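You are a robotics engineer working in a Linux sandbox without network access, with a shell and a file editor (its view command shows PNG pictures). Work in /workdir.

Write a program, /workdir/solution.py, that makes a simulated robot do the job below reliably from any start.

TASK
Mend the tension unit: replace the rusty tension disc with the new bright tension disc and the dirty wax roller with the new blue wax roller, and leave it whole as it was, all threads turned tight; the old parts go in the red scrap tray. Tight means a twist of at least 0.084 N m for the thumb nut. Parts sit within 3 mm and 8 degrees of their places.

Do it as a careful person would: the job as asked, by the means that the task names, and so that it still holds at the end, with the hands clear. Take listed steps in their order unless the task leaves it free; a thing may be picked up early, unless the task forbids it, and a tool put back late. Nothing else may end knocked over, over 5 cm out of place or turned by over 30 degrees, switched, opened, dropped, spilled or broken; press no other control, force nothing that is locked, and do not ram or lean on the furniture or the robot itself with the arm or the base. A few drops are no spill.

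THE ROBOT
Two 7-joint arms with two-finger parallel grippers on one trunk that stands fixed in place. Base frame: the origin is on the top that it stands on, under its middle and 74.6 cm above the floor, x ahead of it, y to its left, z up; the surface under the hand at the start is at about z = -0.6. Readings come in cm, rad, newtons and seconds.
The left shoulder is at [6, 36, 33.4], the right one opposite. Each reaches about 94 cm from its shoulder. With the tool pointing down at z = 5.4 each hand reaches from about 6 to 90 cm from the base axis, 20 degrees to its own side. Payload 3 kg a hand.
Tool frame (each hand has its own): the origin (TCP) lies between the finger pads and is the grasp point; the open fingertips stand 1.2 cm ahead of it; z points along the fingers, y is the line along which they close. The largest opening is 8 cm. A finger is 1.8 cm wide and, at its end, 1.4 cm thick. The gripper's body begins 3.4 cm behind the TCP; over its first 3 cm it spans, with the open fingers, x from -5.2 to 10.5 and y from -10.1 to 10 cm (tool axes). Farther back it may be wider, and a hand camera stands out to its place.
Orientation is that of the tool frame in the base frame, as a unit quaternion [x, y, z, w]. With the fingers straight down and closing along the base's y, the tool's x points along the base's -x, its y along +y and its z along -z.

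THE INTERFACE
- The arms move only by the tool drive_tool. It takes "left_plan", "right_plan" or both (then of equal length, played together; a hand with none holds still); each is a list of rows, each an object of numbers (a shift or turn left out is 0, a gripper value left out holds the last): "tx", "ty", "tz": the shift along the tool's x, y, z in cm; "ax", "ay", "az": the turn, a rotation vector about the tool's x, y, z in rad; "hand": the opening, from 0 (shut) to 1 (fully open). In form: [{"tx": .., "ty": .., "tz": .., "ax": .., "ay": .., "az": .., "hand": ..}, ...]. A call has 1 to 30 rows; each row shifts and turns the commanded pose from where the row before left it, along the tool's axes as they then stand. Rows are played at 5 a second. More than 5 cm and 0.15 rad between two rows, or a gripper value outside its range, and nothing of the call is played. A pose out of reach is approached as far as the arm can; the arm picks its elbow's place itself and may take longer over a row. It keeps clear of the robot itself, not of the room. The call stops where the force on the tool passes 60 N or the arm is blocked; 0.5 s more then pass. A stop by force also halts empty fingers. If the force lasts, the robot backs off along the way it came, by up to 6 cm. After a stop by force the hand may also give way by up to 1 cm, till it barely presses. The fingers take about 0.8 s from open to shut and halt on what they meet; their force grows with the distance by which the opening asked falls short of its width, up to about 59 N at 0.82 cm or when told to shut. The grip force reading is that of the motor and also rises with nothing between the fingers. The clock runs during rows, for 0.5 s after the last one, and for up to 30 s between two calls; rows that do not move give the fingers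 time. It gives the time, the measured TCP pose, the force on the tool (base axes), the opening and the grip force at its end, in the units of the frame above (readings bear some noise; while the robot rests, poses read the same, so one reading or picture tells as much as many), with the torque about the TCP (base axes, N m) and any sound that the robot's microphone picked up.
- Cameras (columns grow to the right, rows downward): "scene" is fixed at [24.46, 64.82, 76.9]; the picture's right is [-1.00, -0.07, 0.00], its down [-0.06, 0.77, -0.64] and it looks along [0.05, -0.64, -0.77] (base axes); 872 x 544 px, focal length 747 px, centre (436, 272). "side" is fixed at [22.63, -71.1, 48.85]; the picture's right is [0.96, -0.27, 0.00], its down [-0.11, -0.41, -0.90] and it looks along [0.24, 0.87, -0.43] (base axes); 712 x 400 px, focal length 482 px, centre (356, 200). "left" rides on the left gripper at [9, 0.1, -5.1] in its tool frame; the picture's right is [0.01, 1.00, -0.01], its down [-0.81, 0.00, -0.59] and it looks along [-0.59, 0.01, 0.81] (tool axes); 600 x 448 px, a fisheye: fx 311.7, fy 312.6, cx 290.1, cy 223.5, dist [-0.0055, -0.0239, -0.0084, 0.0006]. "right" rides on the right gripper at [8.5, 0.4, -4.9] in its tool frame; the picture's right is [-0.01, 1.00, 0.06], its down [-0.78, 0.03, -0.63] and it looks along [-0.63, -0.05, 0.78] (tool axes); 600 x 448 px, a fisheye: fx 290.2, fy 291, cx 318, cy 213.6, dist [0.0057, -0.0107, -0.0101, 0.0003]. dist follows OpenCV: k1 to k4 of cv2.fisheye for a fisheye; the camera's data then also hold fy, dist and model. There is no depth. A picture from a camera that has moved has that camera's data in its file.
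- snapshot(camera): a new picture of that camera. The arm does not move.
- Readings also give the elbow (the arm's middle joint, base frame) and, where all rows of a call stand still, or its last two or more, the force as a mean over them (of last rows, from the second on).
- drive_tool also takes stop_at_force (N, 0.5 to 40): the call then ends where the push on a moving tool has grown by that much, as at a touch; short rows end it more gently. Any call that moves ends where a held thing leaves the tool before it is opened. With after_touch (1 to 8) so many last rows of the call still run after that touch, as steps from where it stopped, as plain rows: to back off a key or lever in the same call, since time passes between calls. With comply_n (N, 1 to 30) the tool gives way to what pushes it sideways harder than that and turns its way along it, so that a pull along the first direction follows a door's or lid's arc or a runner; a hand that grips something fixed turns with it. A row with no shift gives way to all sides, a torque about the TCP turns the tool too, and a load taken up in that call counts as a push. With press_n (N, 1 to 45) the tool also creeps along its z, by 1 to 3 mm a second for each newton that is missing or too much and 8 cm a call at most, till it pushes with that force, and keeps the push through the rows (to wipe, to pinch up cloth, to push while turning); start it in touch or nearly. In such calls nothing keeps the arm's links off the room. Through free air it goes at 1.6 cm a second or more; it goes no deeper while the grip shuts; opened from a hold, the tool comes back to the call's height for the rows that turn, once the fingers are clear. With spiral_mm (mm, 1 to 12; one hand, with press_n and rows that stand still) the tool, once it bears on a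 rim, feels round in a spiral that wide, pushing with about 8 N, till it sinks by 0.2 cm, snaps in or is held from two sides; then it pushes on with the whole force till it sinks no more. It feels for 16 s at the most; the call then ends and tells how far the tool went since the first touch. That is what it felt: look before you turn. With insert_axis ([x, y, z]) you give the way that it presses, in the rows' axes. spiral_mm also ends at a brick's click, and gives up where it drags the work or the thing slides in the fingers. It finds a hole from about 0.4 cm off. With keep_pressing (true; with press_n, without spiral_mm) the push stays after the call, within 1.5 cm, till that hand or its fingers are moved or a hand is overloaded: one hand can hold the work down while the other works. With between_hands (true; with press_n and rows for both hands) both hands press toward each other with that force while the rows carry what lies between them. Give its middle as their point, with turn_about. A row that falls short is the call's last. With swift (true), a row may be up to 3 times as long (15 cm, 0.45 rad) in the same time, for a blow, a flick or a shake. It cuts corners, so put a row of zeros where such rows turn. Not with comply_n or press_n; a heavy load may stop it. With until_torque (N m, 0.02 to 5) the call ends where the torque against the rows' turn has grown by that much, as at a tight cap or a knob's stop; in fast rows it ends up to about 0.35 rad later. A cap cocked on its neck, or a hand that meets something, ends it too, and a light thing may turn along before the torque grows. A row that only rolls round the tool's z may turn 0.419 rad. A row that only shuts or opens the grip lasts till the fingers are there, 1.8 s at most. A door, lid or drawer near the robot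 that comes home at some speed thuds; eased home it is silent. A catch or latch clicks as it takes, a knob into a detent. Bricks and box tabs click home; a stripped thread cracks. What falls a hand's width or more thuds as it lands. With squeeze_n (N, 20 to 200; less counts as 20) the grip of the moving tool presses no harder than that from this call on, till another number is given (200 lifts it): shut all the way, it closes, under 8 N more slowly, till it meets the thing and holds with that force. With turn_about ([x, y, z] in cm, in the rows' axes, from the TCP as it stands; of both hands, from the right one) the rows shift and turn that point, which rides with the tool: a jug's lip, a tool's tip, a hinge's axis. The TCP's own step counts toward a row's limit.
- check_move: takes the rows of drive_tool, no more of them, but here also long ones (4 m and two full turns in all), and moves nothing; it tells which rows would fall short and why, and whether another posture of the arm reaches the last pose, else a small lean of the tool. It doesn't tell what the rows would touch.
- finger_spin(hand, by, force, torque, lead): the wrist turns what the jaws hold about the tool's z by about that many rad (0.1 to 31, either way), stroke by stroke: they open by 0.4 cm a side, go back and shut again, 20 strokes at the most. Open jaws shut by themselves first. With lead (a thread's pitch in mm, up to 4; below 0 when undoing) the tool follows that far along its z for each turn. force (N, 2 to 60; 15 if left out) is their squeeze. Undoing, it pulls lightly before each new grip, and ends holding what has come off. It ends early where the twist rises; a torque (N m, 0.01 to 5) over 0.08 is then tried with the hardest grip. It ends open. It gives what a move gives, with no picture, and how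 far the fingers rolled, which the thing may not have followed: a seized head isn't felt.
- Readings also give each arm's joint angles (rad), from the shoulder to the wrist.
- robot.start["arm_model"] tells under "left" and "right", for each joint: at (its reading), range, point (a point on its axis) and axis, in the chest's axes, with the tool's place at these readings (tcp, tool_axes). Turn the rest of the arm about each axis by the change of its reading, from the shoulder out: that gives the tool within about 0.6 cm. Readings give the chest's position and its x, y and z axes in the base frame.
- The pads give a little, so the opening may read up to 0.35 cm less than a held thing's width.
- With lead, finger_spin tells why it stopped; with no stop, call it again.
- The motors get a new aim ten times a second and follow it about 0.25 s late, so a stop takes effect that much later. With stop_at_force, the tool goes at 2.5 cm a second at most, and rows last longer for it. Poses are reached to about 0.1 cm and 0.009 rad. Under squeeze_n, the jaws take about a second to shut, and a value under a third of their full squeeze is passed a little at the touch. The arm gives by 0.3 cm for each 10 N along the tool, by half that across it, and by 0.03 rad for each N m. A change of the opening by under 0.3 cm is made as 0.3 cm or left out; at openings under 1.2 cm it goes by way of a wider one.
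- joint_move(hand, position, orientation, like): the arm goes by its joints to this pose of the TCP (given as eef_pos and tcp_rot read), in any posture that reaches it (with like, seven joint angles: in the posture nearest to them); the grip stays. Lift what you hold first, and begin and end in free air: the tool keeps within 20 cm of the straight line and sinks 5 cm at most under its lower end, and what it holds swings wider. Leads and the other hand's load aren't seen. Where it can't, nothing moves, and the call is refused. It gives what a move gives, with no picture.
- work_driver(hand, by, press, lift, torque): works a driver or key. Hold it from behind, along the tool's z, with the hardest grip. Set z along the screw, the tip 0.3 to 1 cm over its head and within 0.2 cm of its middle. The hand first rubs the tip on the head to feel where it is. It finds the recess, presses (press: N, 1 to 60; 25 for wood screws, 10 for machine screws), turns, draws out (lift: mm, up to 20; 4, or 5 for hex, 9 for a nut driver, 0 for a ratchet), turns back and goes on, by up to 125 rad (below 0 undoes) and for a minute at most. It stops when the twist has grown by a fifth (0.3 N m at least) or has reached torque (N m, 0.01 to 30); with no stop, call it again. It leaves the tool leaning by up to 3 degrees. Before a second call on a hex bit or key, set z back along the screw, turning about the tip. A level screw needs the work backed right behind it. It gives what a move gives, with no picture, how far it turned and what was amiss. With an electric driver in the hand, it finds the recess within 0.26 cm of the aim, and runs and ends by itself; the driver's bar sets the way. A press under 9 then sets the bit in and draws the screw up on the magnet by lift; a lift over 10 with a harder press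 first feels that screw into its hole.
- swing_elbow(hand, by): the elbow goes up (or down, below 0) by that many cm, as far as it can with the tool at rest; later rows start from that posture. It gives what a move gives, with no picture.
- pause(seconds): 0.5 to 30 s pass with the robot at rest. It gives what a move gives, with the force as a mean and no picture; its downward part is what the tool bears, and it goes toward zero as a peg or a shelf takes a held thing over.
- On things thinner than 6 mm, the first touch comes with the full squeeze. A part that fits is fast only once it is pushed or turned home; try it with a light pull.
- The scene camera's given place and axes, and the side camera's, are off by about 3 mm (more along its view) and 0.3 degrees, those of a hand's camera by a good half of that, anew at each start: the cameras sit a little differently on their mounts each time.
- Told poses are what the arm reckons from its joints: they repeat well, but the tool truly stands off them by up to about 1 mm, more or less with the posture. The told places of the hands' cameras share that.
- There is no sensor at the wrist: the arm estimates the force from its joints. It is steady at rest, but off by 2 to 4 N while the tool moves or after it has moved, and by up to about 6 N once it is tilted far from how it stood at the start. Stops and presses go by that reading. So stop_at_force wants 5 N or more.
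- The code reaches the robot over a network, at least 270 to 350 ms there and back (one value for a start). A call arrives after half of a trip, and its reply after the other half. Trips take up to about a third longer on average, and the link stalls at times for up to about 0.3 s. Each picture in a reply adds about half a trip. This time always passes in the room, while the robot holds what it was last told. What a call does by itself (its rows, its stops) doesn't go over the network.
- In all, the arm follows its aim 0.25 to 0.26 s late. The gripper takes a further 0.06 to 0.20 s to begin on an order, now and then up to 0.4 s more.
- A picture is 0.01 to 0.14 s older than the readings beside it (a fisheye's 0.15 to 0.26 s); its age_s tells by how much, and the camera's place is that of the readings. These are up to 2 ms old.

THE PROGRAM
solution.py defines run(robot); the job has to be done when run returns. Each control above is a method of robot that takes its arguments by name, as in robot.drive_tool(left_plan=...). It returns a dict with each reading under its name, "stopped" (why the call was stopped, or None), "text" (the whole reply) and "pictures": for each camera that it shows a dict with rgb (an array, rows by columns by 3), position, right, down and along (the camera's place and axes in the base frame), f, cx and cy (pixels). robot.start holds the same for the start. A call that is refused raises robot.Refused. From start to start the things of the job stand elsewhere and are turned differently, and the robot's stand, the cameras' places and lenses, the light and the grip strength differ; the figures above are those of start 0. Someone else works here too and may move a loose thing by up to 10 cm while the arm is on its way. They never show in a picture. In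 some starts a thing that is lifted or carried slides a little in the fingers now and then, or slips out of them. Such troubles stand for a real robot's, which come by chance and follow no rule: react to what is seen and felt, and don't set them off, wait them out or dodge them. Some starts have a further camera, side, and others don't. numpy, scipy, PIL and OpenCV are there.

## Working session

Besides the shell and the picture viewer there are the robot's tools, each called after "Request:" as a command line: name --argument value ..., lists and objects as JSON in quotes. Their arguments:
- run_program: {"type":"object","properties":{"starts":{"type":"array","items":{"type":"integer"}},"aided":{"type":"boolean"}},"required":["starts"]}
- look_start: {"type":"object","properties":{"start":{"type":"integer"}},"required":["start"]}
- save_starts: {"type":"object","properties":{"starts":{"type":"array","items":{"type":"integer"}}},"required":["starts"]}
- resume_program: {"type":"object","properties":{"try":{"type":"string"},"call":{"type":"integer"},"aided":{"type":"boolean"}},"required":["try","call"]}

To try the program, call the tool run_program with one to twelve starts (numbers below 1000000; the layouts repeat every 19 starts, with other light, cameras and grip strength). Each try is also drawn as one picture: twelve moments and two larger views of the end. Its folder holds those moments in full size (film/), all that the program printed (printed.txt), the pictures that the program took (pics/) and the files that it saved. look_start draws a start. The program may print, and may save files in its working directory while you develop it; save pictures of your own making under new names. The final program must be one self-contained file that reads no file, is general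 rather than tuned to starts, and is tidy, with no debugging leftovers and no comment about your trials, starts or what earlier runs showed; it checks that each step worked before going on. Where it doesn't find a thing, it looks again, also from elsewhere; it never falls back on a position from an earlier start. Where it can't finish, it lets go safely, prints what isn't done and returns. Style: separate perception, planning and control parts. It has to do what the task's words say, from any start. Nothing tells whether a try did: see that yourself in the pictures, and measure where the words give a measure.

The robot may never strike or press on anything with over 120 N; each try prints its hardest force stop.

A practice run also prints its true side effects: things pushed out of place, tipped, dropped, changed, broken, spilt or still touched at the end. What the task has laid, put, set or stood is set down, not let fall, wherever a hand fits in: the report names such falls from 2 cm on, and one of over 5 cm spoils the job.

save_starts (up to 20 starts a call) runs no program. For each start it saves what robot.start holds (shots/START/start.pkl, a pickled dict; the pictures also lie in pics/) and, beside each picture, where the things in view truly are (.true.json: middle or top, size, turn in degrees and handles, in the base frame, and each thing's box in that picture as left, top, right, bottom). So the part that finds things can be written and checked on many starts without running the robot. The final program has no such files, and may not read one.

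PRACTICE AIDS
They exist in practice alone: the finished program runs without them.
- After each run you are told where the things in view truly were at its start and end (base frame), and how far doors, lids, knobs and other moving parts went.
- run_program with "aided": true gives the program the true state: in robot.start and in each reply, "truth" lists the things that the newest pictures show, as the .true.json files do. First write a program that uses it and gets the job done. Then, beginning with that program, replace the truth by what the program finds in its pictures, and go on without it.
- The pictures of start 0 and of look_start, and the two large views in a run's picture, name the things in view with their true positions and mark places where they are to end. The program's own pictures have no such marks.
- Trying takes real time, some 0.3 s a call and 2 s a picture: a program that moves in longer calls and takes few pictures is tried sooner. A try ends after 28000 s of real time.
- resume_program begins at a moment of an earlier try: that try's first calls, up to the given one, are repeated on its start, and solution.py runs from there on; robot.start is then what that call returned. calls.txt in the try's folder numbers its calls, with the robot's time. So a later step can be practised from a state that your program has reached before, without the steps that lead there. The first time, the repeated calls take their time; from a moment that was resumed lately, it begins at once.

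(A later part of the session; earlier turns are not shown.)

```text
start 9: the program ran to its end; ended at 117 s after 66 calls; force stops 0; side effects: none; picture: runs/010_start9/film.png
truly, at the start (base frame, cm): bed disc middle [35.0, 10.4, 4.2], turned -89.0 degrees; bright tension disc middle [48.9, 32.5, 0.1], turned 13.0 degrees; tension weight middle [35.0, 10.4, 5.7], turned -89.0 degrees; blue wax roller middle [43.0, 21.5, 0.4], turned 102.0 degrees; thumb nut middle [35.0, 10.4, 7.8], turned -89.0 degrees; retaining cap middle [35.2, 0.8, 6.4], turned -89.0 degrees; rusty tension disc middle [35.0, 10.4, 5.0], turned -89.0 degrees; dirty wax roller middle [35.2, 0.8, 4.6], turned -89.0 degrees; scrap top [37.6, -22.1, 0.0], turned -75.0 degrees; leaflet middle [66.5, -3.9, 11.8], turned -87.0 degrees; red scrap tray middle [37.6, -22.1, 1.2], turned -75.0 degrees
truly, at the end (base frame, cm): bed disc middle [35.0, 10.4, 4.2], turned -89.0 degrees; bright tension disc middle [48.9, 32.5, 0.1], turned 13.0 degrees; tension weight middle [35.0, 10.4, 5.7], turned -89.0 degrees; blue wax roller middle [43.0, 21.5, 0.4], turned 102.0 degrees; thumb nut middle [35.0, 10.4, 7.8], turned -89.0 degrees; retaining cap middle [35.2, 0.8, 6.4], turned -89.0 degrees; rusty tension disc middle [35.0, 10.4, 5.0], turned -89.0 degrees; dirty wax roller middle [35.2, 0.8, 4.6], turned -89.0 degrees; scrap top [37.6, -22.1, 0.0], turned -75.0 degrees; red scrap tray middle [37.6, -22.1, 1.2], turned -75.0 degrees
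003, -0.001] F [-0.8, 1.0, -0.9] T [-0.19, 0.17, 0.0] w 8.0 g 0.0 stop None {}
# 42 snap left
# 43 move->[39.  10.4 15.8] t 72.2 p [39.0, 10.52, 15.87] q [-0.001, 1.0, -0.003, 0.001] F [-0.8, 0.4, 0.0] T [-0.1, 0.0, -0.13] w 8.0 g 0.1 stop None {}
# 44 snap left
# 45 move->[51.77 31.61 16.  ] t 75.3 p [51.82, 31.75, 15.99] q [0.15, 0.989, -0.001, 0.001] F [0.1, 0.0, -1.0] T [0.05, 0.0, -0.19] w 8.0 g 0.0 stop None {}
# 46 move->[51.77 31.61  8.1 ] t 79.5 p [51.73, 31.66, 8.14] q [0.15, 0.989, -0.001, 0.001] F [-0.8, -0.2, -1.2] T [0.08, 0.09, 0.07] w 8.0 g 0.1 stop None {}
# 47 snap left
# 48 move->[48.9 32.5  8.1] t 81.2 p [48.95, 32.56, 8.12] q [0.15, 0.989, -0.001, 0.001] F [-0.7, -1.2, -1.1] T [0.4, 0.0, 0.08] w 8.0 g 0.0 stop None {}
# 49 move->[48.9 32.5  3.6] t 84.0 p [48.82, 32.55, 3.65] q [0.15, 0.989, -0.001, 0.001] F [-0.5, -0.1, -0.1] T [0.01, 0.04, 0.07] w 8.0 g 0.1 stop None {}
# 50 snap left
# 52 move->[48.9 32.5 16. ] t 87.7 p [48.96, 32.52, 15.96] q [0.15, 0.989, 0.0, -0.002] F [-1.0, 0.1, -0.6] T [0.04, -0.04, 0.11] w 8.0 g 0.0 stop None {}
# 54 move->[35.  10.4 16.8] t 91.6 p [35.02, 10.39, 16.77] q [-0.002, 1.0, 0.001, 0.001] F [-0.7, 0.2, -0.3] T [0.1, 0.11, 0.07] w 8.0 g 0.2 stop None {}
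# 55 move->[42.03 18.66 16.  ] t 95.6 p [42.12, 18.63, 16.08] q [0.813, 0.582, 0.001, 0.0] F [-0.7, 0.0, -1.0] T [-0.09, -0.14, 0.03] w 8.0 g 0.0 stop None {}
# 56 move->[42.03 18.66  8.4 ] t 99.6 p [42.14, 18.6, 8.45] q [0.813, 0.583, 0.001, 0.0] F [-1.4, 0.1, 0.1] T [0.03, -0.15, 0.09] w 8.0 g 0.0 stop None {}
# 57 snap left
# 58 move->[43.  21.5  8.4] t 101.4 p [43.11, 21.47, 8.44] q [0.813, 0.583, 0.001, 0.0] F [-0.2, 0.3, -0.4] T [-0.09, -0.15, -0.04] w 8.0 g 0.0 stop None {}
# 59 move->[43.  21.5  6.4] t 103.2 p [43.08, 21.48, 6.47] q [0.813, 0.583, 0.001, 0.0] F [0.4, 0.9, 0.0] T [0.04, 0.22, 0.06] w 8.0 g 0.0 stop None {}
# 60 snap left
# 62 move->[43.  21.5 16. ] t 106.7 p [42.94, 21.54, 16.0] q [0.815, 0.579, 0.0, -0.001] F [0.2, 0.7, -1.2] T [-0.2, 0.04, -0.05] w 8.0 g 0.1 stop None {}
# 64 move->[35.  10.4 16.8] t 112.1 p [35.06, 10.35, 16.82] q [-0.001, 1.0, 0.0, 0.003] F [-0.2, 0.5, -0.4] T [0.06, 0.04, -0.06] w 8.0 g 0.0 stop None {}
# 65 move->[36. 15. 25.] t 113.7 p [36.0, 14.91, 24.96] q [-0.004, 1.0, -0.002, 0.001] F [-0.2, -1.1, -0.5] T [0.16, -0.16, 0.07] w 8.0 g 0.1 stop None {}
# 66 move->[36. 56. 35.] t 117.0 p [35.9, 56.02, 34.92] q [-0.003, 1.0, -0.002, 0.0] F [-0.9, -1.2, -0.9] T [0.17, -0.34, 0.03] w 8.0 g 0.1 stop None {}
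```

```bash
cd /workdir && ls && ls runs dev && cat dev/base.py && cat dev/mont.py && cat dev/show.sh
```

```text
dev
pics
runs
shots
solution.py
start0
v
dev:
base.py
mont.py
show.sh

runs:
002_start0
003_start0
004_start0
005_start0
006_start0
007_start0
008_start0
009_start0
010_start0
010_start1
010_start2
010_start3
010_start4
010_start5
010_start6
010_start7
010_start8
010_start9
import numpy as np, pickle, time
from scipy.spatial.transform import Rotation as Rot

DOWN = np.array([[-1.,0,0],[0,1,0],[0,0,-1]])
def down(yaw, pitch=0.0):
    """tool down, camera looking along heading yaw; pitch>0 tilts the fingers toward the heading"""
    return Rot.from_euler('z', yaw).as_matrix() @ Rot.from_euler('y', -pitch).as_matrix() @ DOWN

class Bot:
    def __init__(s, robot):
        s.r = robot; s.last = robot.start; s.n=0; s.truth={}; s.cmd={h:s.pose(h) for h in ('left','right')} if 'left_eef_pos' in s.last else {}
        s.note(robot.start)
    def note(s, rep):
        for t in rep.get('truth', []) or []:
            if isinstance(t, dict): s.truth[t['name']] = t
    def call(s, name, verbose=False, **kw):
        rep = getattr(s.r, name)(**kw); s.n+=1
        if 'left_eef_pos' in rep: s.last = rep
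        s.note(rep)
        if verbose: print('#',s.n,name, {k:v for k,v in kw.items() if 'plan' not in k}, '\n', rep['text'], list(rep.get('pictures',{})))
        return rep
    def pose(s, h):
        return np.array(s.last[h+'_eef_pos']), Rot.from_quat(s.last[h+'_tcp_rot']).as_matrix()
    def brief(s,h,tag=''):
        L=s.last
        print('#',s.n,tag,'t',L['time_s'],'p',L[h+'_eef_pos'],'q',L[h+'_tcp_rot'],'F',L[h+'_wrist_force'],'T',L[h+'_ft_torque'],'w',L[h+'_gripper_width'],'g',L[h+'_grasp_force'],'stop',L['stopped'], {k:v for k,v in L.items() if 'sound' in k})
    def rows(s, p0,R0,p,R,step=4.0,turn=0.13,hand=None):
        rv = Rot.from_matrix(R0.T@R).as_rotvec()
        n = max(1,int(np.ceil(max(np.linalg.norm(p-p0)/step, np.linalg.norm(rv)/turn))))
        out=[]
        for i in range(n):
            Ri = R0@Rot.from_rotvec(rv*i/n).as_matrix()
            d = Ri.T@(p-p0)/n
            row=dict(zip(('tx','ty','tz','ax','ay','az'), map(float,(*d,*(rv/n)))))
            if hand is not None: row['hand']=hand
            out.append(row)
        return out
    def move(s,h,p=None,R=None,step=4.0,turn=0.13,hand=None,tail=0,verbose=False,**kw):
        p0,R0=s.cmd[h]
        p=p0 if p is None else np.array(p,float); R=R0 if R is None else R
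        rows=s.rows(p0,R0,p,R,step,turn,hand)+[{}]*tail
        for i in range(0,len(rows),30):
            rep=s.call('drive_tool',verbose,**{h+'_plan':rows[i:i+30]},**kw)
            if rep['stopped']: break
        s.cmd[h]=s.pose(h) if rep['stopped'] or 'press_n' in kw or 'comply_n' in kw else (p,R)
        s.brief(h,'move->%s'%np.round(p,2))
        return rep
    def grip(s,h,w,verbose=False,**kw):
        rep=s.call('drive_tool',verbose,**{h+'_plan':[{'hand':w/8.0},{},{}]},**kw); s.brief(h,'grip %.2f'%w); return rep
    def snap(s,c):
        rep=s.call('snapshot',camera=c); print('#',s.n,'snap',c); return rep['pictures'][c]
    def fine(s,h,p,R,**kw):
        s.move(h,p,R,**kw)
        return s.move(h,p,R,tail=1)
    def tr(s,*names):
        for n,t in s.truth.items():
            if any(k in n for k in names): print('    truth',n,t.get('centre'),t.get('yaw'),t.get('tilt'),t.get('foot_top_z'))
    def short(s,rep,h):
        print('   ', {k:v for k,v in rep.items() if not k.startswith(('left_','right_','chest','text','truth','pictures'))}); s.brief(h); print('    q',rep.get(h+'_joint angles'))
    def sync(s):
        s.call('pause',seconds=0.5); s.cmd={h:s.pose(h) for h in ('left','right')}
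import sys,glob,os
from PIL import Image, ImageDraw
# usage: mont.py out cols scale files...
out,cols,sc=sys.argv[1],int(sys.argv[2]),float(sys.argv[3]); fs=sys.argv[4:]
ims=[]
for f in fs:
    im=Image.open(f).convert('RGB')
    if ('left' in f or 'right' in f) and '/pics/' in f: im=im.rotate(180)
    im=im.resize((int(im.width*sc),int(im.height*sc)),Image.LANCZOS)
    d=ImageDraw.Draw(im); t='/'.join(f.split('/')[-3:]).replace('pics/',''); d.rectangle([0,0,6*len(t)+4,12],fill=(0,0,0)); d.text((2,0),t,fill=(255,255,0)); ims.append(im)
W=max(i.width for i in ims);H=max(i.height for i in ims)
M=Image.new('RGB',(W*cols,H*((len(ims)+cols-1)//cols)))
for k,i in enumerate(ims): M.paste(i,((k%cols)*W,(k//cols)*H))
M.save(out)
R=${1:-$(ls -d /workdir/runs/* | tail -1)}; cat $R/printed.txt | grep -v -e snap -e '^    q' | sed "s/ stop None {}//; s/, \"left joints allow.*//" | cut -c1-${2:-220}
```

```bash
cd /workdir && sed -n '/^def run/,$p' solution.py | head -150; ls runs/010_start0 | head; ls runs/010_start0/pics | head -50
```

```text
def run(robot):
    b=Bot(robot); T=b.truth; Z=np.array([0,0,1.]); log=[]
    def shot(h,tag):
        p=b.snap(h); log.append(dict(tag=tag,hand=h,pic=p,read={k:v for k,v in b.last.items() if k.startswith(h+'_')}))
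    def go(h,p,R,**kw):
        b.move(h,p,R,tail=1,**kw); return np.linalg.norm(b.pose(h)[0]-p)<1
    for h in ('left','right'): log.append(dict(tag='start',hand=h,pic=robot.start['pictures'][h],read={k:v for k,v in b.last.items() if k.startswith(h+'_')}))
    park={'left':np.array([36,56,35.]),'right':np.array([36,-45,35.])}
    for h in park:
        p,R=b.pose(h); p[2]=36; b.move(h,p,R); b.move(h,park[h],down(0))
    for h,gs in (('right',[(32,-18),(32,8)]),('left',[(32,46),(32,20)])):
        for g in gs:
            go(h,np.array([g[0]+6,g[1],28]),down(0,-0.45)); shot(h,'survey')
        nut=np.array(T['thumb nut']['centre']); cap=np.array(T['retaining cap']['centre'])
        mid=0.5 if h=='right' else -0.5
        go(h,cap+Z*8+[4,0,0],down(0)); shot(h,'cap')
        go(h,cap+Z*3,down(0)); shot(h,'cap')
        go(h,cap+Z*5,down(0))
        for y in (0,mid-1.3,mid+1.3,mid):
            go(h,nut+Z*3,down(y)); shot(h,'nut')
        go(h,nut+Z*8+[4,0,0],down(0)); shot(h,'nut')
        for name in ('bright tension disc','blue wax roller'):
            c=np.array(T[name]['centre']); r=np.hypot(c[0]-6,c[1]-36)
            if (h=='right')!=(r<27 or c[1]<15): continue
            near=c[0]>nut[0] and c[0]<nut[0]+16 and c[1]<nut[1]+12
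            y=(1.5 if h=='right' else -1.9) if near else (1.0 if h=='right' else -0.3)
            f=np.array([np.cos(y),np.sin(y),0])
            go(h,np.array([c[0],c[1],16])+3*f,down(y))
            go(h,c+Z*8+3*f,down(y),stop_at_force=8); shot(h,name)
            go(h,c+Z*8,down(y)); go(h,c+Z*(6 if abs(c[0]-nut[0])<13 and c[1]<nut[1]+16 else 3.5),down(y),stop_at_force=8); shot(h,name)
            b.sync(); go(h,np.array([c[0],c[1],16]),down(y)); b.sync(); go(h,nut+Z*9,down(0))
        go(h,np.array([36,15,25]),down(0)); go(h,park[h],down(0))
    pickle.dump(dict(log=log,truth=T),open('tour.pkl','wb'))
calls.txt
film
film.png
pics
printed.txt
solution.py
tour.pkl
000_left.json
000_left.png
000_right.json
000_right.png
000_scene.json
000_scene.png
000_side.json
000_side.png
008_right.json
008_right.png
010_right.json
010_right.png
013_right.json
013_right.png
015_right.json
015_right.png
019_right.json
019_right.png
021_right.json
021_right.png
024_right.json
024_right.png
026_right.json
026_right.png
029_right.json
029_right.png
033_right.json
033_right.png
036_right.json
036_right.png
046_right.json
046_right.png
049_right.json
049_right.png
060_left.json
060_left.png
063_left.json
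063_left.png
065_left.json
065_left.png
067_left.json
067_left.png
071_left.json
071_left.png
074_left.json
074_left.png
077_left.json
077_left.png
079_left.json
079_left.png
```

```bash
cd /workdir && sed -i '1a print=lambda *a,**k: None' solution.py && head -3 solution.py && python dev/mont.py v/t.png 4 0.8 $(ls runs/010_start1/pics/*.png | grep -v -e scene -e side | head -16)
```

```text
import numpy as np, pickle, time
print=lambda *a,**k: None
from scipy.spatial.transform import Rotation as Rot
```

View /workdir/v/t.png

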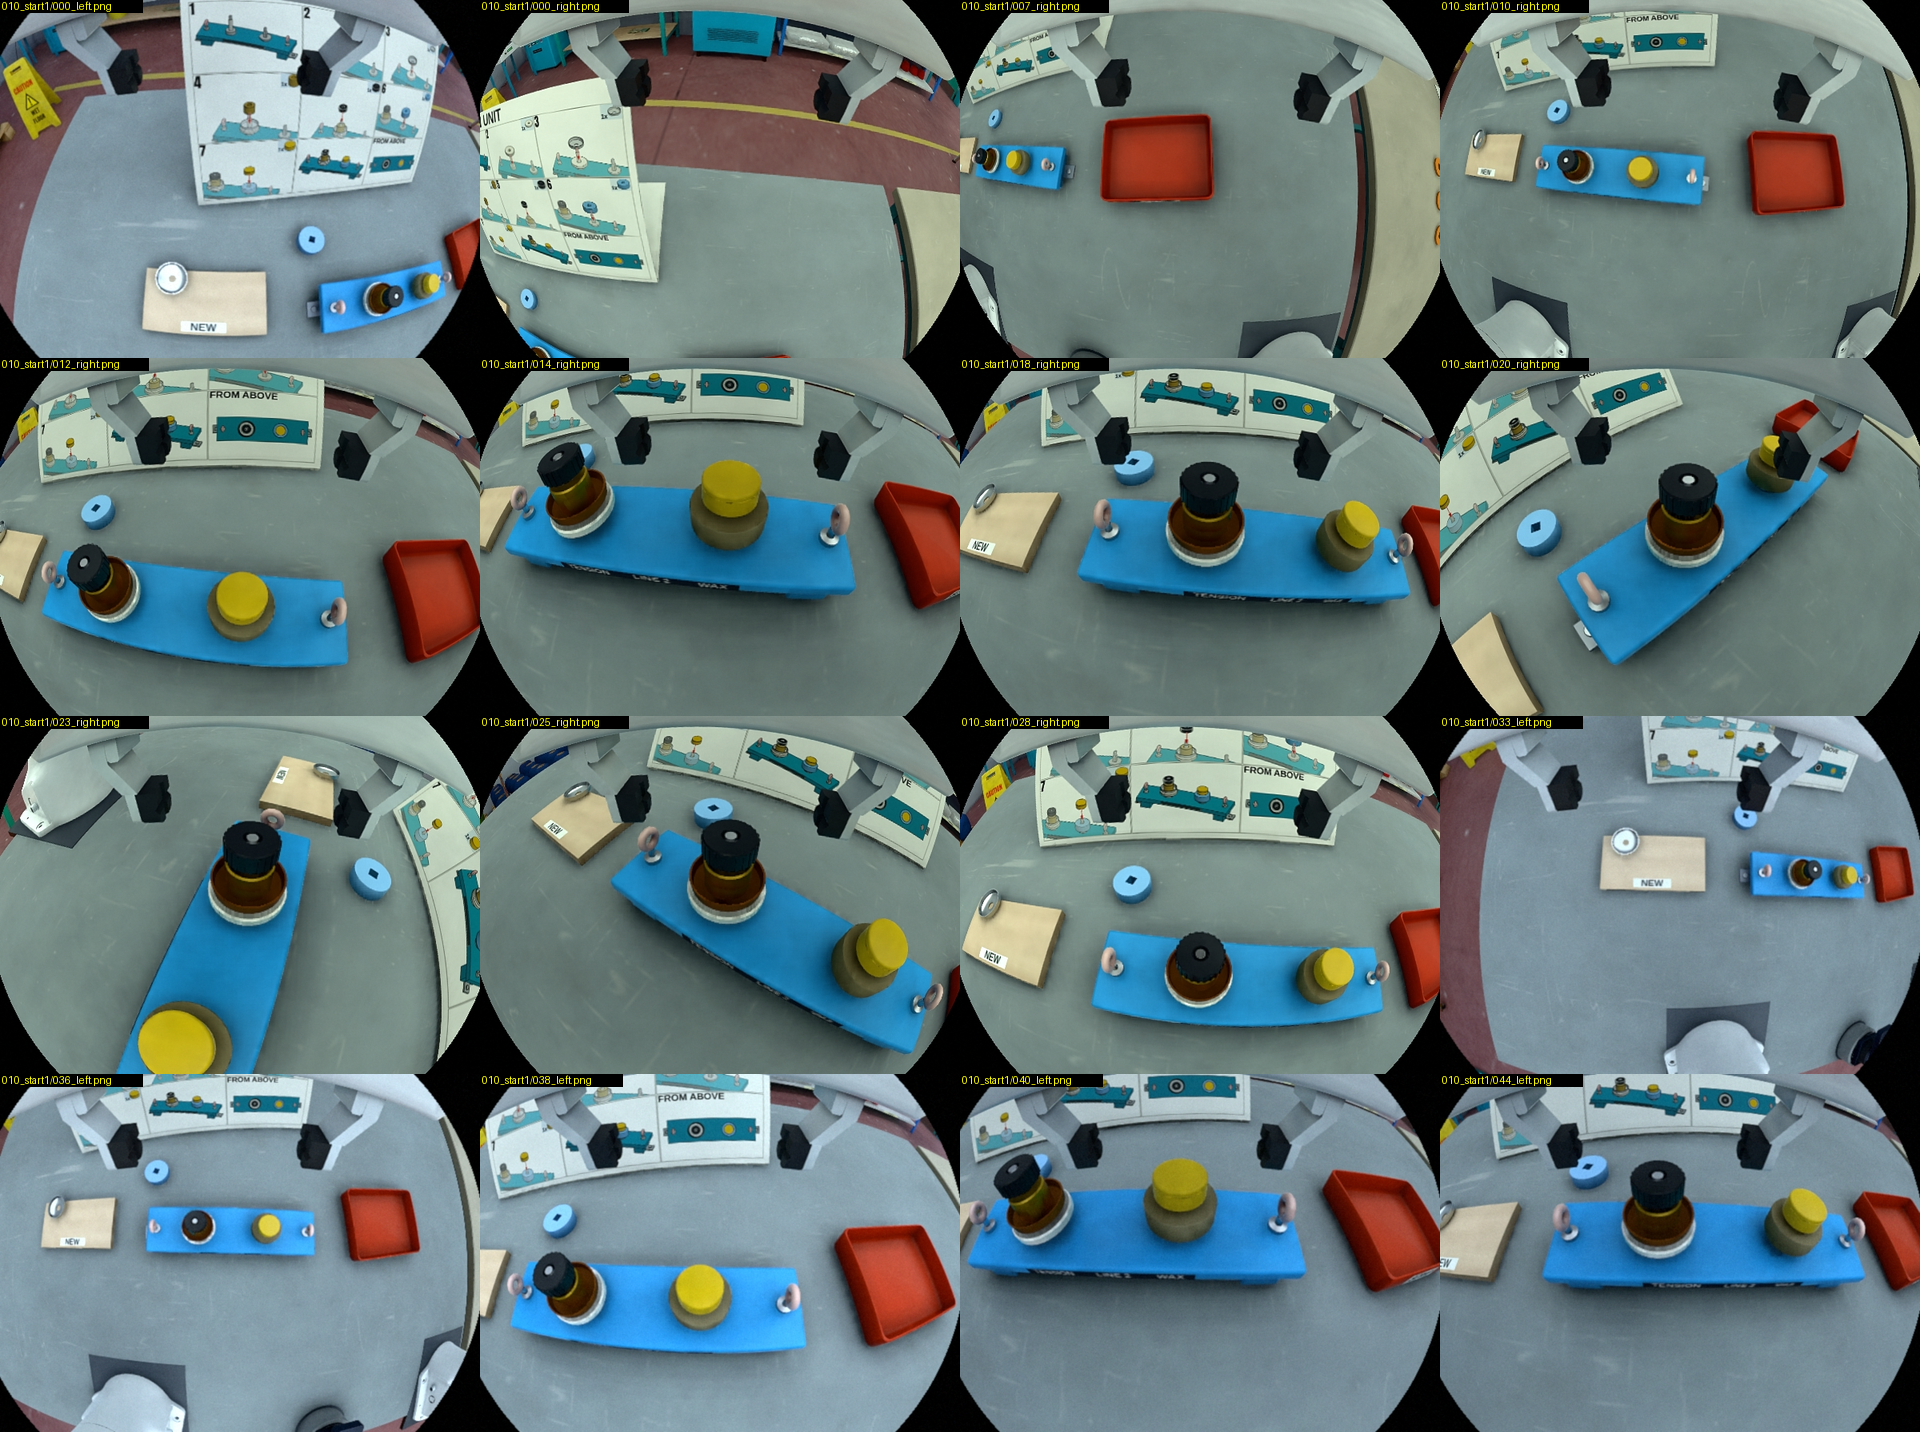

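Request:
run_program --starts '[10,11,12,13,14,15,16,17,18]' --aided true

```text
start 10: the program ran to its end; ended at 115 s after 66 calls; force stops 0; side effects: none; picture: runs/011_start10/film.png
truly, at the start (base frame, cm): bed disc middle [25.9, 17.3, 3.7], turned -85.0 degrees; bright tension disc middle [42.1, 49.7, -0.4], turned -161.0 degrees; tension weight middle [25.9, 17.3, 5.2], turned -85.0 degrees; blue wax roller middle [35.4, 39.4, -0.1], turned 175.0 degrees; thumb nut middle [25.9, 17.3, 7.2], turned -85.0 degrees; retaining cap middle [26.8, 7.9, 5.8], turned -85.0 degrees; rusty tension disc middle [25.9, 17.3, 4.5], turned -85.0 degrees; dirty wax roller middle [26.8, 7.9, 4.1], turned -85.0 degrees; scrap top [28.5, -15.7, -0.4], turned -86.0 degrees; leaflet middle [55.4, 14.3, 12.1], turned -80.0 degrees
truly, at the end (base frame, cm): bed disc middle [25.9, 17.3, 3.7], turned -85.0 degrees; bright tension disc middle [42.1, 49.7, -0.4], turned -161.0 degrees; tension weight middle [25.9, 17.3, 5.2], turned -85.0 degrees; blue wax roller middle [35.4, 39.4, -0.1], turned 175.0 degrees; thumb nut middle [25.9, 17.3, 7.2], turned -85.0 degrees; retaining cap middle [26.8, 7.9, 5.8], turned -85.0 degrees; rusty tension disc middle [25.9, 17.3, 4.5], turned -85.0 degrees; dirty wax roller middle [26.8, 7.9, 4.1], turned -85.0 degrees; scrap top [28.5, -15.7, -0.4], turned -86.0 degrees

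start 11: the program ran to its end; ended at 108 s after 66 calls; force stops 0; side effects: none; picture: runs/011_start11/film.png
truly, at the start (base frame, cm): bed disc middle [31.1, 18.7, 4.2], turned -91.0 degrees; bright tension disc middle [21.3, 24.2, 0.2], turned 24.0 degrees; tension weight middle [31.1, 18.7, 5.8], turned -91.0 degrees; blue wax roller middle [31.7, 39.8, 1.6], turned -9.0 degrees; thumb nut middle [31.1, 18.7, 7.9], turned -91.0 degrees; retaining cap middle [30.9, 9.1, 6.5], turned -91.0 degrees; rusty tension disc middle [31.1, 18.7, 5.1], turned -91.0 degrees; dirty wax roller middle [30.9, 9.1, 4.7], turned -91.0 degrees; scrap top [31.0, -17.3, 0.1], turned -109.0 degrees; leaflet middle [57.3, 15.5, 13.8], turned -103.0 degrees; red scrap tray middle [31.0, -17.3, 1.1], turned -109.0 degrees
truly, at the end (base frame, cm): bed disc middle [31.1, 18.7, 4.2], turned -91.0 degrees; bright tension disc middle [21.3, 24.2, 0.2], turned 24.0 degrees; tension weight middle [31.1, 18.7, 5.8], turned -91.0 degrees; blue wax roller middle [31.7, 39.8, 1.6], turned -9.0 degrees; thumb nut middle [31.1, 18.7, 7.9], turned -91.0 degrees; retaining cap middle [30.9, 9.1, 6.5], turned -91.0 degrees; rusty tension disc middle [31.1, 18.7, 5.1], turned -91.0 degrees; dirty wax roller middle [30.9, 9.1, 4.7], turned -91.0 degrees; scrap top [31.0, -17.3, 0.1], turned -109.0 degrees; red scrap tray middle [31.0, -17.3, 1.1], turned -109.0 degrees

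start 12: the program ran to its end; ended at 116 s after 66 calls; force stops 0; side effects: none; picture: runs/011_start12/film.png
truly, at the start (base frame, cm): bed disc middle [35.4, 5.3, 4.2], turned -91.0 degrees; bright tension disc middle [52.0, 15.1, 0.0], turned -156.0 degrees; tension weight middle [35.4, 5.3, 5.7], turned -91.0 degrees; blue wax roller middle [44.1, -2.6, 0.3], turned 154.0 degrees; thumb nut middle [35.4, 5.3, 7.8], turned -91.0 degrees; retaining cap middle [35.2, -4.5, 6.4], turned -91.0 degrees; rusty tension disc middle [35.4, 5.3, 5.0], turned -91.0 degrees; dirty wax roller middle [35.2, -4.5, 4.6], turned -91.0 degrees; scrap top [37.6, -29.5, -0.1], turned -78.0 degrees; leaflet middle [68.7, 0.5, 13.6], turned -89.0 degrees; red scrap tray middle [37.6, -29.5, 1.0], turned -78.0 degrees
truly, at the end (base frame, cm): bed disc middle [35.4, 5.3, 4.2], turned -91.0 degrees; bright tension disc middle [52.0, 15.1, 0.0], turned -156.0 degrees; tension weight middle [35.4, 5.3, 5.7], turned -91.0 degrees; blue wax roller middle [50.5, -6.0, 0.3], turned 151.0 degrees; thumb nut middle [35.4, 5.3, 7.8], turned -91.0 degrees; retaining cap middle [35.2, -4.5, 6.4], turned -91.0 degrees; rusty tension disc middle [35.4, 5.3, 5.0], turned -91.0 degrees; dirty wax roller middle [35.2, -4.5, 4.6], turned -91.0 degrees; scrap top [37.6, -29.5, -0.1], turned -78.0 degrees; red scrap tray middle [37.6, -29.5, 1.0], turned -78.0 degrees

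start 13: the program ran to its end; ended at 116 s after 66 calls; force stops 0; side effects: none; picture: runs/011_start13/film.png
truly, at the start (base frame, cm): bed disc middle [39.4, 19.4, 4.2], turned -95.0 degrees; bright tension disc middle [31.5, 6.3, 0.1], turned 133.0 degrees; tension weight middle [39.4, 19.4, 5.8], turned -95.0 degrees; blue wax roller middle [44.6, 38.2, 1.6], turned -143.0 degrees; thumb nut middle [39.4, 19.4, 7.9], turned -95.0 degrees; retaining cap middle [38.5, 9.7, 6.5], turned -95.0 degrees; rusty tension disc middle [39.4, 19.4, 5.1], turned -95.0 degrees; dirty wax roller middle [38.5, 9.7, 4.7], turned -95.0 degrees; scrap top [37.6, -15.5, 0.0], turned -101.0 degrees; leaflet middle [63.3, 3.3, 14.0], turned -95.0 degrees; red scrap tray middle [37.6, -15.5, 1.1], turned -101.0 degrees
truly, at the end (base frame, cm): bed disc middle [39.4, 19.4, 4.2], turned -95.0 degrees; bright tension disc middle [31.5, 6.3, 0.1], turned 133.0 degrees; tension weight middle [39.4, 19.4, 5.8], turned -95.0 degrees; blue wax roller middle [44.6, 38.2, 1.6], turned -143.0 degrees; thumb nut middle [39.4, 19.4, 7.9], turned -95.0 degrees; retaining cap middle [38.5, 9.7, 6.5], turned -95.0 degrees; rusty tension disc middle [39.4, 19.4, 5.1], turned -95.0 degrees; dirty wax roller middle [38.5, 9.7, 4.7], turned -95.0 degrees; scrap top [37.6, -15.5, 0.0], turned -101.0 degrees

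start 14: the program ran to its end; ended at 115 s after 66 calls; force stops 0; side effects: none; picture: runs/011_start14/film.png
truly, at the start (base frame, cm): bed disc middle [32.5, 19.6, 4.3], turned -86.0 degrees; bright tension disc middle [27.0, 58.9, 0.3], turned 36.0 degrees; tension weight middle [32.5, 19.6, 5.8], turned -86.0 degrees; blue wax roller middle [40.0, 35.8, 0.6], turned 52.0 degrees; thumb nut middle [32.5, 19.6, 7.9], turned -86.0 degrees; retaining cap middle [33.1, 10.3, 6.5], turned -86.0 degrees; rusty tension disc middle [32.5, 19.6, 5.1], turned -86.0 degrees; dirty wax roller middle [33.1, 10.3, 4.8], turned -86.0 degrees; scrap top [36.7, -16.4, 0.3], turned -88.0 degrees; leaflet middle [60.3, 25.0, 13.2], turned -73.0 degrees; red scrap tray middle [36.7, -16.4, 1.3], turned -88.0 degrees
truly, at the end (base frame, cm): bed disc middle [32.5, 19.6, 4.3], turned -86.0 degrees; bright tension disc middle [27.0, 58.9, 0.3], turned 36.0 degrees; tension weight middle [32.5, 19.6, 5.8], turned -86.0 degrees; blue wax roller middle [40.0, 35.8, 0.6], turned 52.0 degrees; thumb nut middle [32.5, 19.6, 7.9], turned -86.0 degrees; retaining cap middle [33.1, 10.3, 6.5], turned -86.0 degrees; rusty tension disc middle [32.5, 19.6, 5.1], turned -86.0 degrees; dirty wax roller middle [33.1, 10.3, 4.8], turned -86.0 degrees; scrap top [36.7, -16.4, 0.3], turned -88.0 degrees; red scrap tray middle [36.7, -16.4, 1.3], turned -88.0 degrees

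start 15: the program ran to its end; ended at 123 s after 66 calls; force stops 0; side effects: none; picture: runs/011_start15/film.png
truly, at the start (base frame, cm): bed disc middle [27.9, 17.2, 4.5], turned -86.0 degrees; bright tension disc middle [37.4, 22.3, 0.3], turned -129.0 degrees; tension weight middle [27.9, 17.2, 6.1], turned -86.0 degrees; blue wax roller middle [25.7, 41.3, 1.8], turned -141.0 degrees; thumb nut middle [27.9, 17.2, 8.2], turned -86.0 degrees; retaining cap middle [28.6, 7.4, 6.8], turned -86.0 degrees; rusty tension disc middle [27.9, 17.2, 5.3], turned -86.0 degrees; dirty wax roller middle [28.6, 7.4, 4.9], turned -86.0 degrees; scrap top [33.2, -16.0, 0.2], turned -95.0 degrees; leaflet middle [57.9, 13.1, 13.6], turned -81.0 degrees; red scrap tray middle [33.2, -16.0, 1.3], turned -95.0 degrees
truly, at the end (base frame, cm): bed disc middle [27.9, 17.2, 4.5], turned -86.0 degrees; bright tension disc middle [37.4, 22.3, 0.3], turned -129.0 degrees; tension weight middle [27.9, 17.2, 6.1], turned -86.0 degrees; blue wax roller middle [25.7, 41.3, 1.8], turned -141.0 degrees; thumb nut middle [27.9, 17.2, 8.2], turned -86.0 degrees; retaining cap middle [28.6, 7.4, 6.8], turned -86.0 degrees; rusty tension disc middle [27.9, 17.2, 5.3], turned -86.0 degrees; dirty wax roller middle [28.6, 7.4, 4.9], turned -86.0 degrees; scrap top [33.2, -16.0, 0.2], turned -95.0 degrees

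start 16: the program ran to its end; ended at 113 s after 66 calls; force stops 0; side effects: none; picture: runs/011_start16/film.png
truly, at the start (base frame, cm): bed disc middle [36.9, 10.9, 4.5], turned -86.0 degrees; bright tension disc middle [40.5, 37.3, 1.6], turned -12.0 degrees; tension weight middle [36.9, 10.9, 6.0], turned -86.0 degrees; blue wax roller middle [27.3, 14.9, 0.7], turned -157.0 degrees; thumb nut middle [36.9, 10.9, 8.1], turned -86.0 degrees; retaining cap middle [37.5, 1.2, 6.7], turned -86.0 degrees; rusty tension disc middle [36.9, 10.9, 5.3], turned -86.0 degrees; dirty wax roller middle [37.5, 1.2, 4.9], turned -86.0 degrees; scrap top [39.0, -22.9, 0.3], turned -91.0 degrees; leaflet middle [59.2, 11.3, 12.9], turned -90.0 degrees; red scrap tray middle [39.0, -22.9, 1.4], turned -91.0 degrees
truly, at the end (base frame, cm): bed disc middle [36.9, 10.9, 4.5], turned -86.0 degrees; bright tension disc middle [40.5, 37.3, 1.6], turned -12.0 degrees; tension weight middle [36.9, 10.9, 6.0], turned -86.0 degrees; blue wax roller middle [27.3, 14.9, 0.7], turned -157.0 degrees; thumb nut middle [36.9, 10.9, 8.1], turned -86.0 degrees; retaining cap middle [37.5, 1.2, 6.7], turned -86.0 degrees; rusty tension disc middle [36.9, 10.9, 5.3], turned -86.0 degrees; dirty wax roller middle [37.5, 1.2, 4.9], turned -86.0 degrees; scrap top [39.0, -22.9, 0.3], turned -91.0 degrees; red scrap tray middle [39.0, -22.9, 1.4], turned -91.0 degrees

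start 17: the program ran to its end; ended at 116 s after 66 calls; force stops 0; side effects: none; picture: runs/011_start17/film.png
truly, at the start (base frame, cm): bed disc middle [35.2, 15.2, 4.2], turned -94.0 degrees; bright tension disc middle [44.8, 2.7, 0.1], turned -168.0 degrees; tension weight middle [35.2, 15.2, 5.8], turned -94.0 degrees; blue wax roller middle [29.4, 22.0, 0.4], turned -47.0 degrees; thumb nut middle [35.2, 15.2, 7.9], turned -94.0 degrees; retaining cap middle [34.4, 5.5, 6.5], turned -94.0 degrees; rusty tension disc middle [35.2, 15.2, 5.1], turned -94.0 degrees; dirty wax roller middle [34.4, 5.5, 4.7], turned -94.0 degrees; scrap top [35.0, -19.7, 0.0], turned -87.0 degrees; leaflet middle [67.1, 6.1, 12.8], turned -97.0 degrees; red scrap tray middle [35.0, -19.7, 1.0], turned -87.0 degrees
truly, at the end (base frame, cm): bed disc middle [35.2, 15.2, 4.2], turned -94.0 degrees; bright tension disc middle [44.8, 2.7, 0.1], turned -168.0 degrees; tension weight middle [35.2, 15.2, 5.8], turned -94.0 degrees; blue wax roller middle [29.4, 22.0, 0.4], turned -47.0 degrees; thumb nut middle [35.2, 15.2, 7.9], turned -94.0 degrees; retaining cap middle [34.4, 5.5, 6.5], turned -94.0 degrees; rusty tension disc middle [35.2, 15.2, 5.1], turned -94.0 degrees; dirty wax roller middle [34.4, 5.5, 4.7], turned -94.0 degrees; scrap top [35.0, -19.7, 0.0], turned -87.0 degrees; red scrap tray middle [35.0, -19.7, 1.0], turned -87.0 degrees

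start 18: the program ran to its end; ended at 111 s after 66 calls; force stops 0; side effects: none; picture: runs/011_start18/film.png
truly, at the start (base frame, cm): bed disc middle [33.2, 16.5, 4.2], turned -88.0 degrees; bright tension disc middle [36.4, 37.1, 1.3], turned 143.0 degrees; tension weight middle [33.2, 16.5, 5.7], turned -88.0 degrees; blue wax roller middle [34.5, 43.1, 1.6], turned 156.0 degrees; thumb nut middle [33.2, 16.5, 7.8], turned -88.0 degrees; retaining cap middle [33.5, 6.9, 6.4], turned -88.0 degrees; rusty tension disc middle [33.2, 16.5, 5.0], turned -88.0 degrees; dirty wax roller middle [33.5, 6.9, 4.6], turned -88.0 degrees; scrap top [38.3, -15.6, 0.1], turned -98.0 degrees; leaflet middle [59.4, 18.0, 12.6], turned -73.0 degrees; red scrap tray middle [38.3, -15.6, 1.2], turned -98.0 degrees
truly, at the end (base frame, cm): bed disc middle [33.2, 16.5, 4.2], turned -88.0 degrees; bright tension disc middle [36.4, 37.1, 1.3], turned 143.0 degrees; tension weight middle [33.2, 16.5, 5.7], turned -88.0 degrees; blue wax roller middle [34.5, 43.1, 1.6], turned 156.0 degrees; thumb nut middle [33.2, 16.5, 7.8], turned -88.0 degrees; retaining cap middle [33.5, 6.9, 6.4], turned -88.0 degrees; rusty tension disc middle [33.2, 16.5, 5.0], turned -88.0 degrees; dirty wax roller middle [33.5, 6.9, 4.6], turned -88.0 degrees; scrap top [38.3, -15.6, 0.1], turned -98.0 degrees
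```

```bash
cd /workdir && cat > dev/data.py <<'EOF'
import pickle, glob, numpy as np, json
def tour(s):
    f=glob.glob('/workdir/runs/01[01]_start%d/tour.pkl'%s)[0]
    return pickle.load(open(f,'rb'))
def start(s):
    return pickle.load(open('/workdir/shots/%d/start.pkl'%s,'rb'))
def mont(ims,cols,out,labels=None):
    from PIL import Image, ImageDraw
    ims=[Image.fromarray(np.ascontiguousarray(i)) for i in ims]
    W=max(i.width for i in ims);H=max(i.height for i in ims)
    M=Image.new('RGB',(W*cols,H*((len(ims)+cols-1)//cols)))
    d=ImageDraw.Draw(M)
    for k,i in enumerate(ims):
        x,y=(k%cols)*W,(k//cols)*H; M.paste(i,(x,y))
        if labels: t=str(labels[k]); d.rectangle([x,y,x+6*len(t)+4,y+12],fill=(0,0,0)); d.text((x+2,y),t,fill=(255,255,0))
    M.save(out)
EOF
python - <<'EOF'
import sys; sys.path.insert(0,'dev')
from data import *
import cv2
ims=[]
for s in range(19):
    d=tour(s); L=[l for l in d['log'] if l['tag']=='survey']
    ims.append(cv2.resize(L[3]['pic']['rgb'][::-1,::-1],None,fx=0.66,fy=0.66,interpolation=cv2.INTER_AREA))
mont(ims,5,'v/t.png',list(range(19)))
print(d['truth'].keys()); print(d['truth']['thumb nut']); print({k:(v if k!='rgb' else v.shape) for k,v in L[3]['pic'].items()}); print(L[3]['read'])
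EOF
```

```text
dict_keys(['bed disc', 'bright tension disc', 'tension weight', 'blue wax roller', 'thumb nut', 'retaining cap', 'rusty tension disc', 'dirty wax roller', 'scrap', 'leaflet', 'red scrap tray'])
{'name': 'thumb nut', 'centre': [33.2, 16.5, 7.8], 'size': [2.8, 2.8, 1.2], 'yaw': -88.0, 'tilt': 0, 'foot_top_z': [7.2, 8.4]}
{'position': array([32.1 , 19.74, 36.77]), 'right': array([0.007 , 0.9995, 0.0326]), 'down': array([ 0.9934, -0.0107,  0.1142]), 'along': array([ 0.1146,  0.0316, -0.993 ]), 'f': 308.5, 'cx': 290.7, 'cy': 214.0, 'fy': 309.4, 'dist': array([-0.0074, -0.0318, -0.0115,  0.0005]), 'model': 'fisheye', 'age_s': 0.24, 'rgb': (448, 600, 3)}
{'left_eef_pos': [38.0, 19.98, 27.99], 'left_tcp_rot': [-0.002, 0.975, 0.001, -0.221], 'left_wrist_force': [0.4, 0.7, -0.8], 'left_ft_torque': [-0.23, 0.04, -0.05], 'left_gripper_width': 8.0, 'left_grasp_force': 0.0, 'left_joint angles': [0.059, -0.269, 0.309, 2.449, 0.229, 1.382, 0.251], 'left_elbow': [5.11, 33.49, 65.98]}
```

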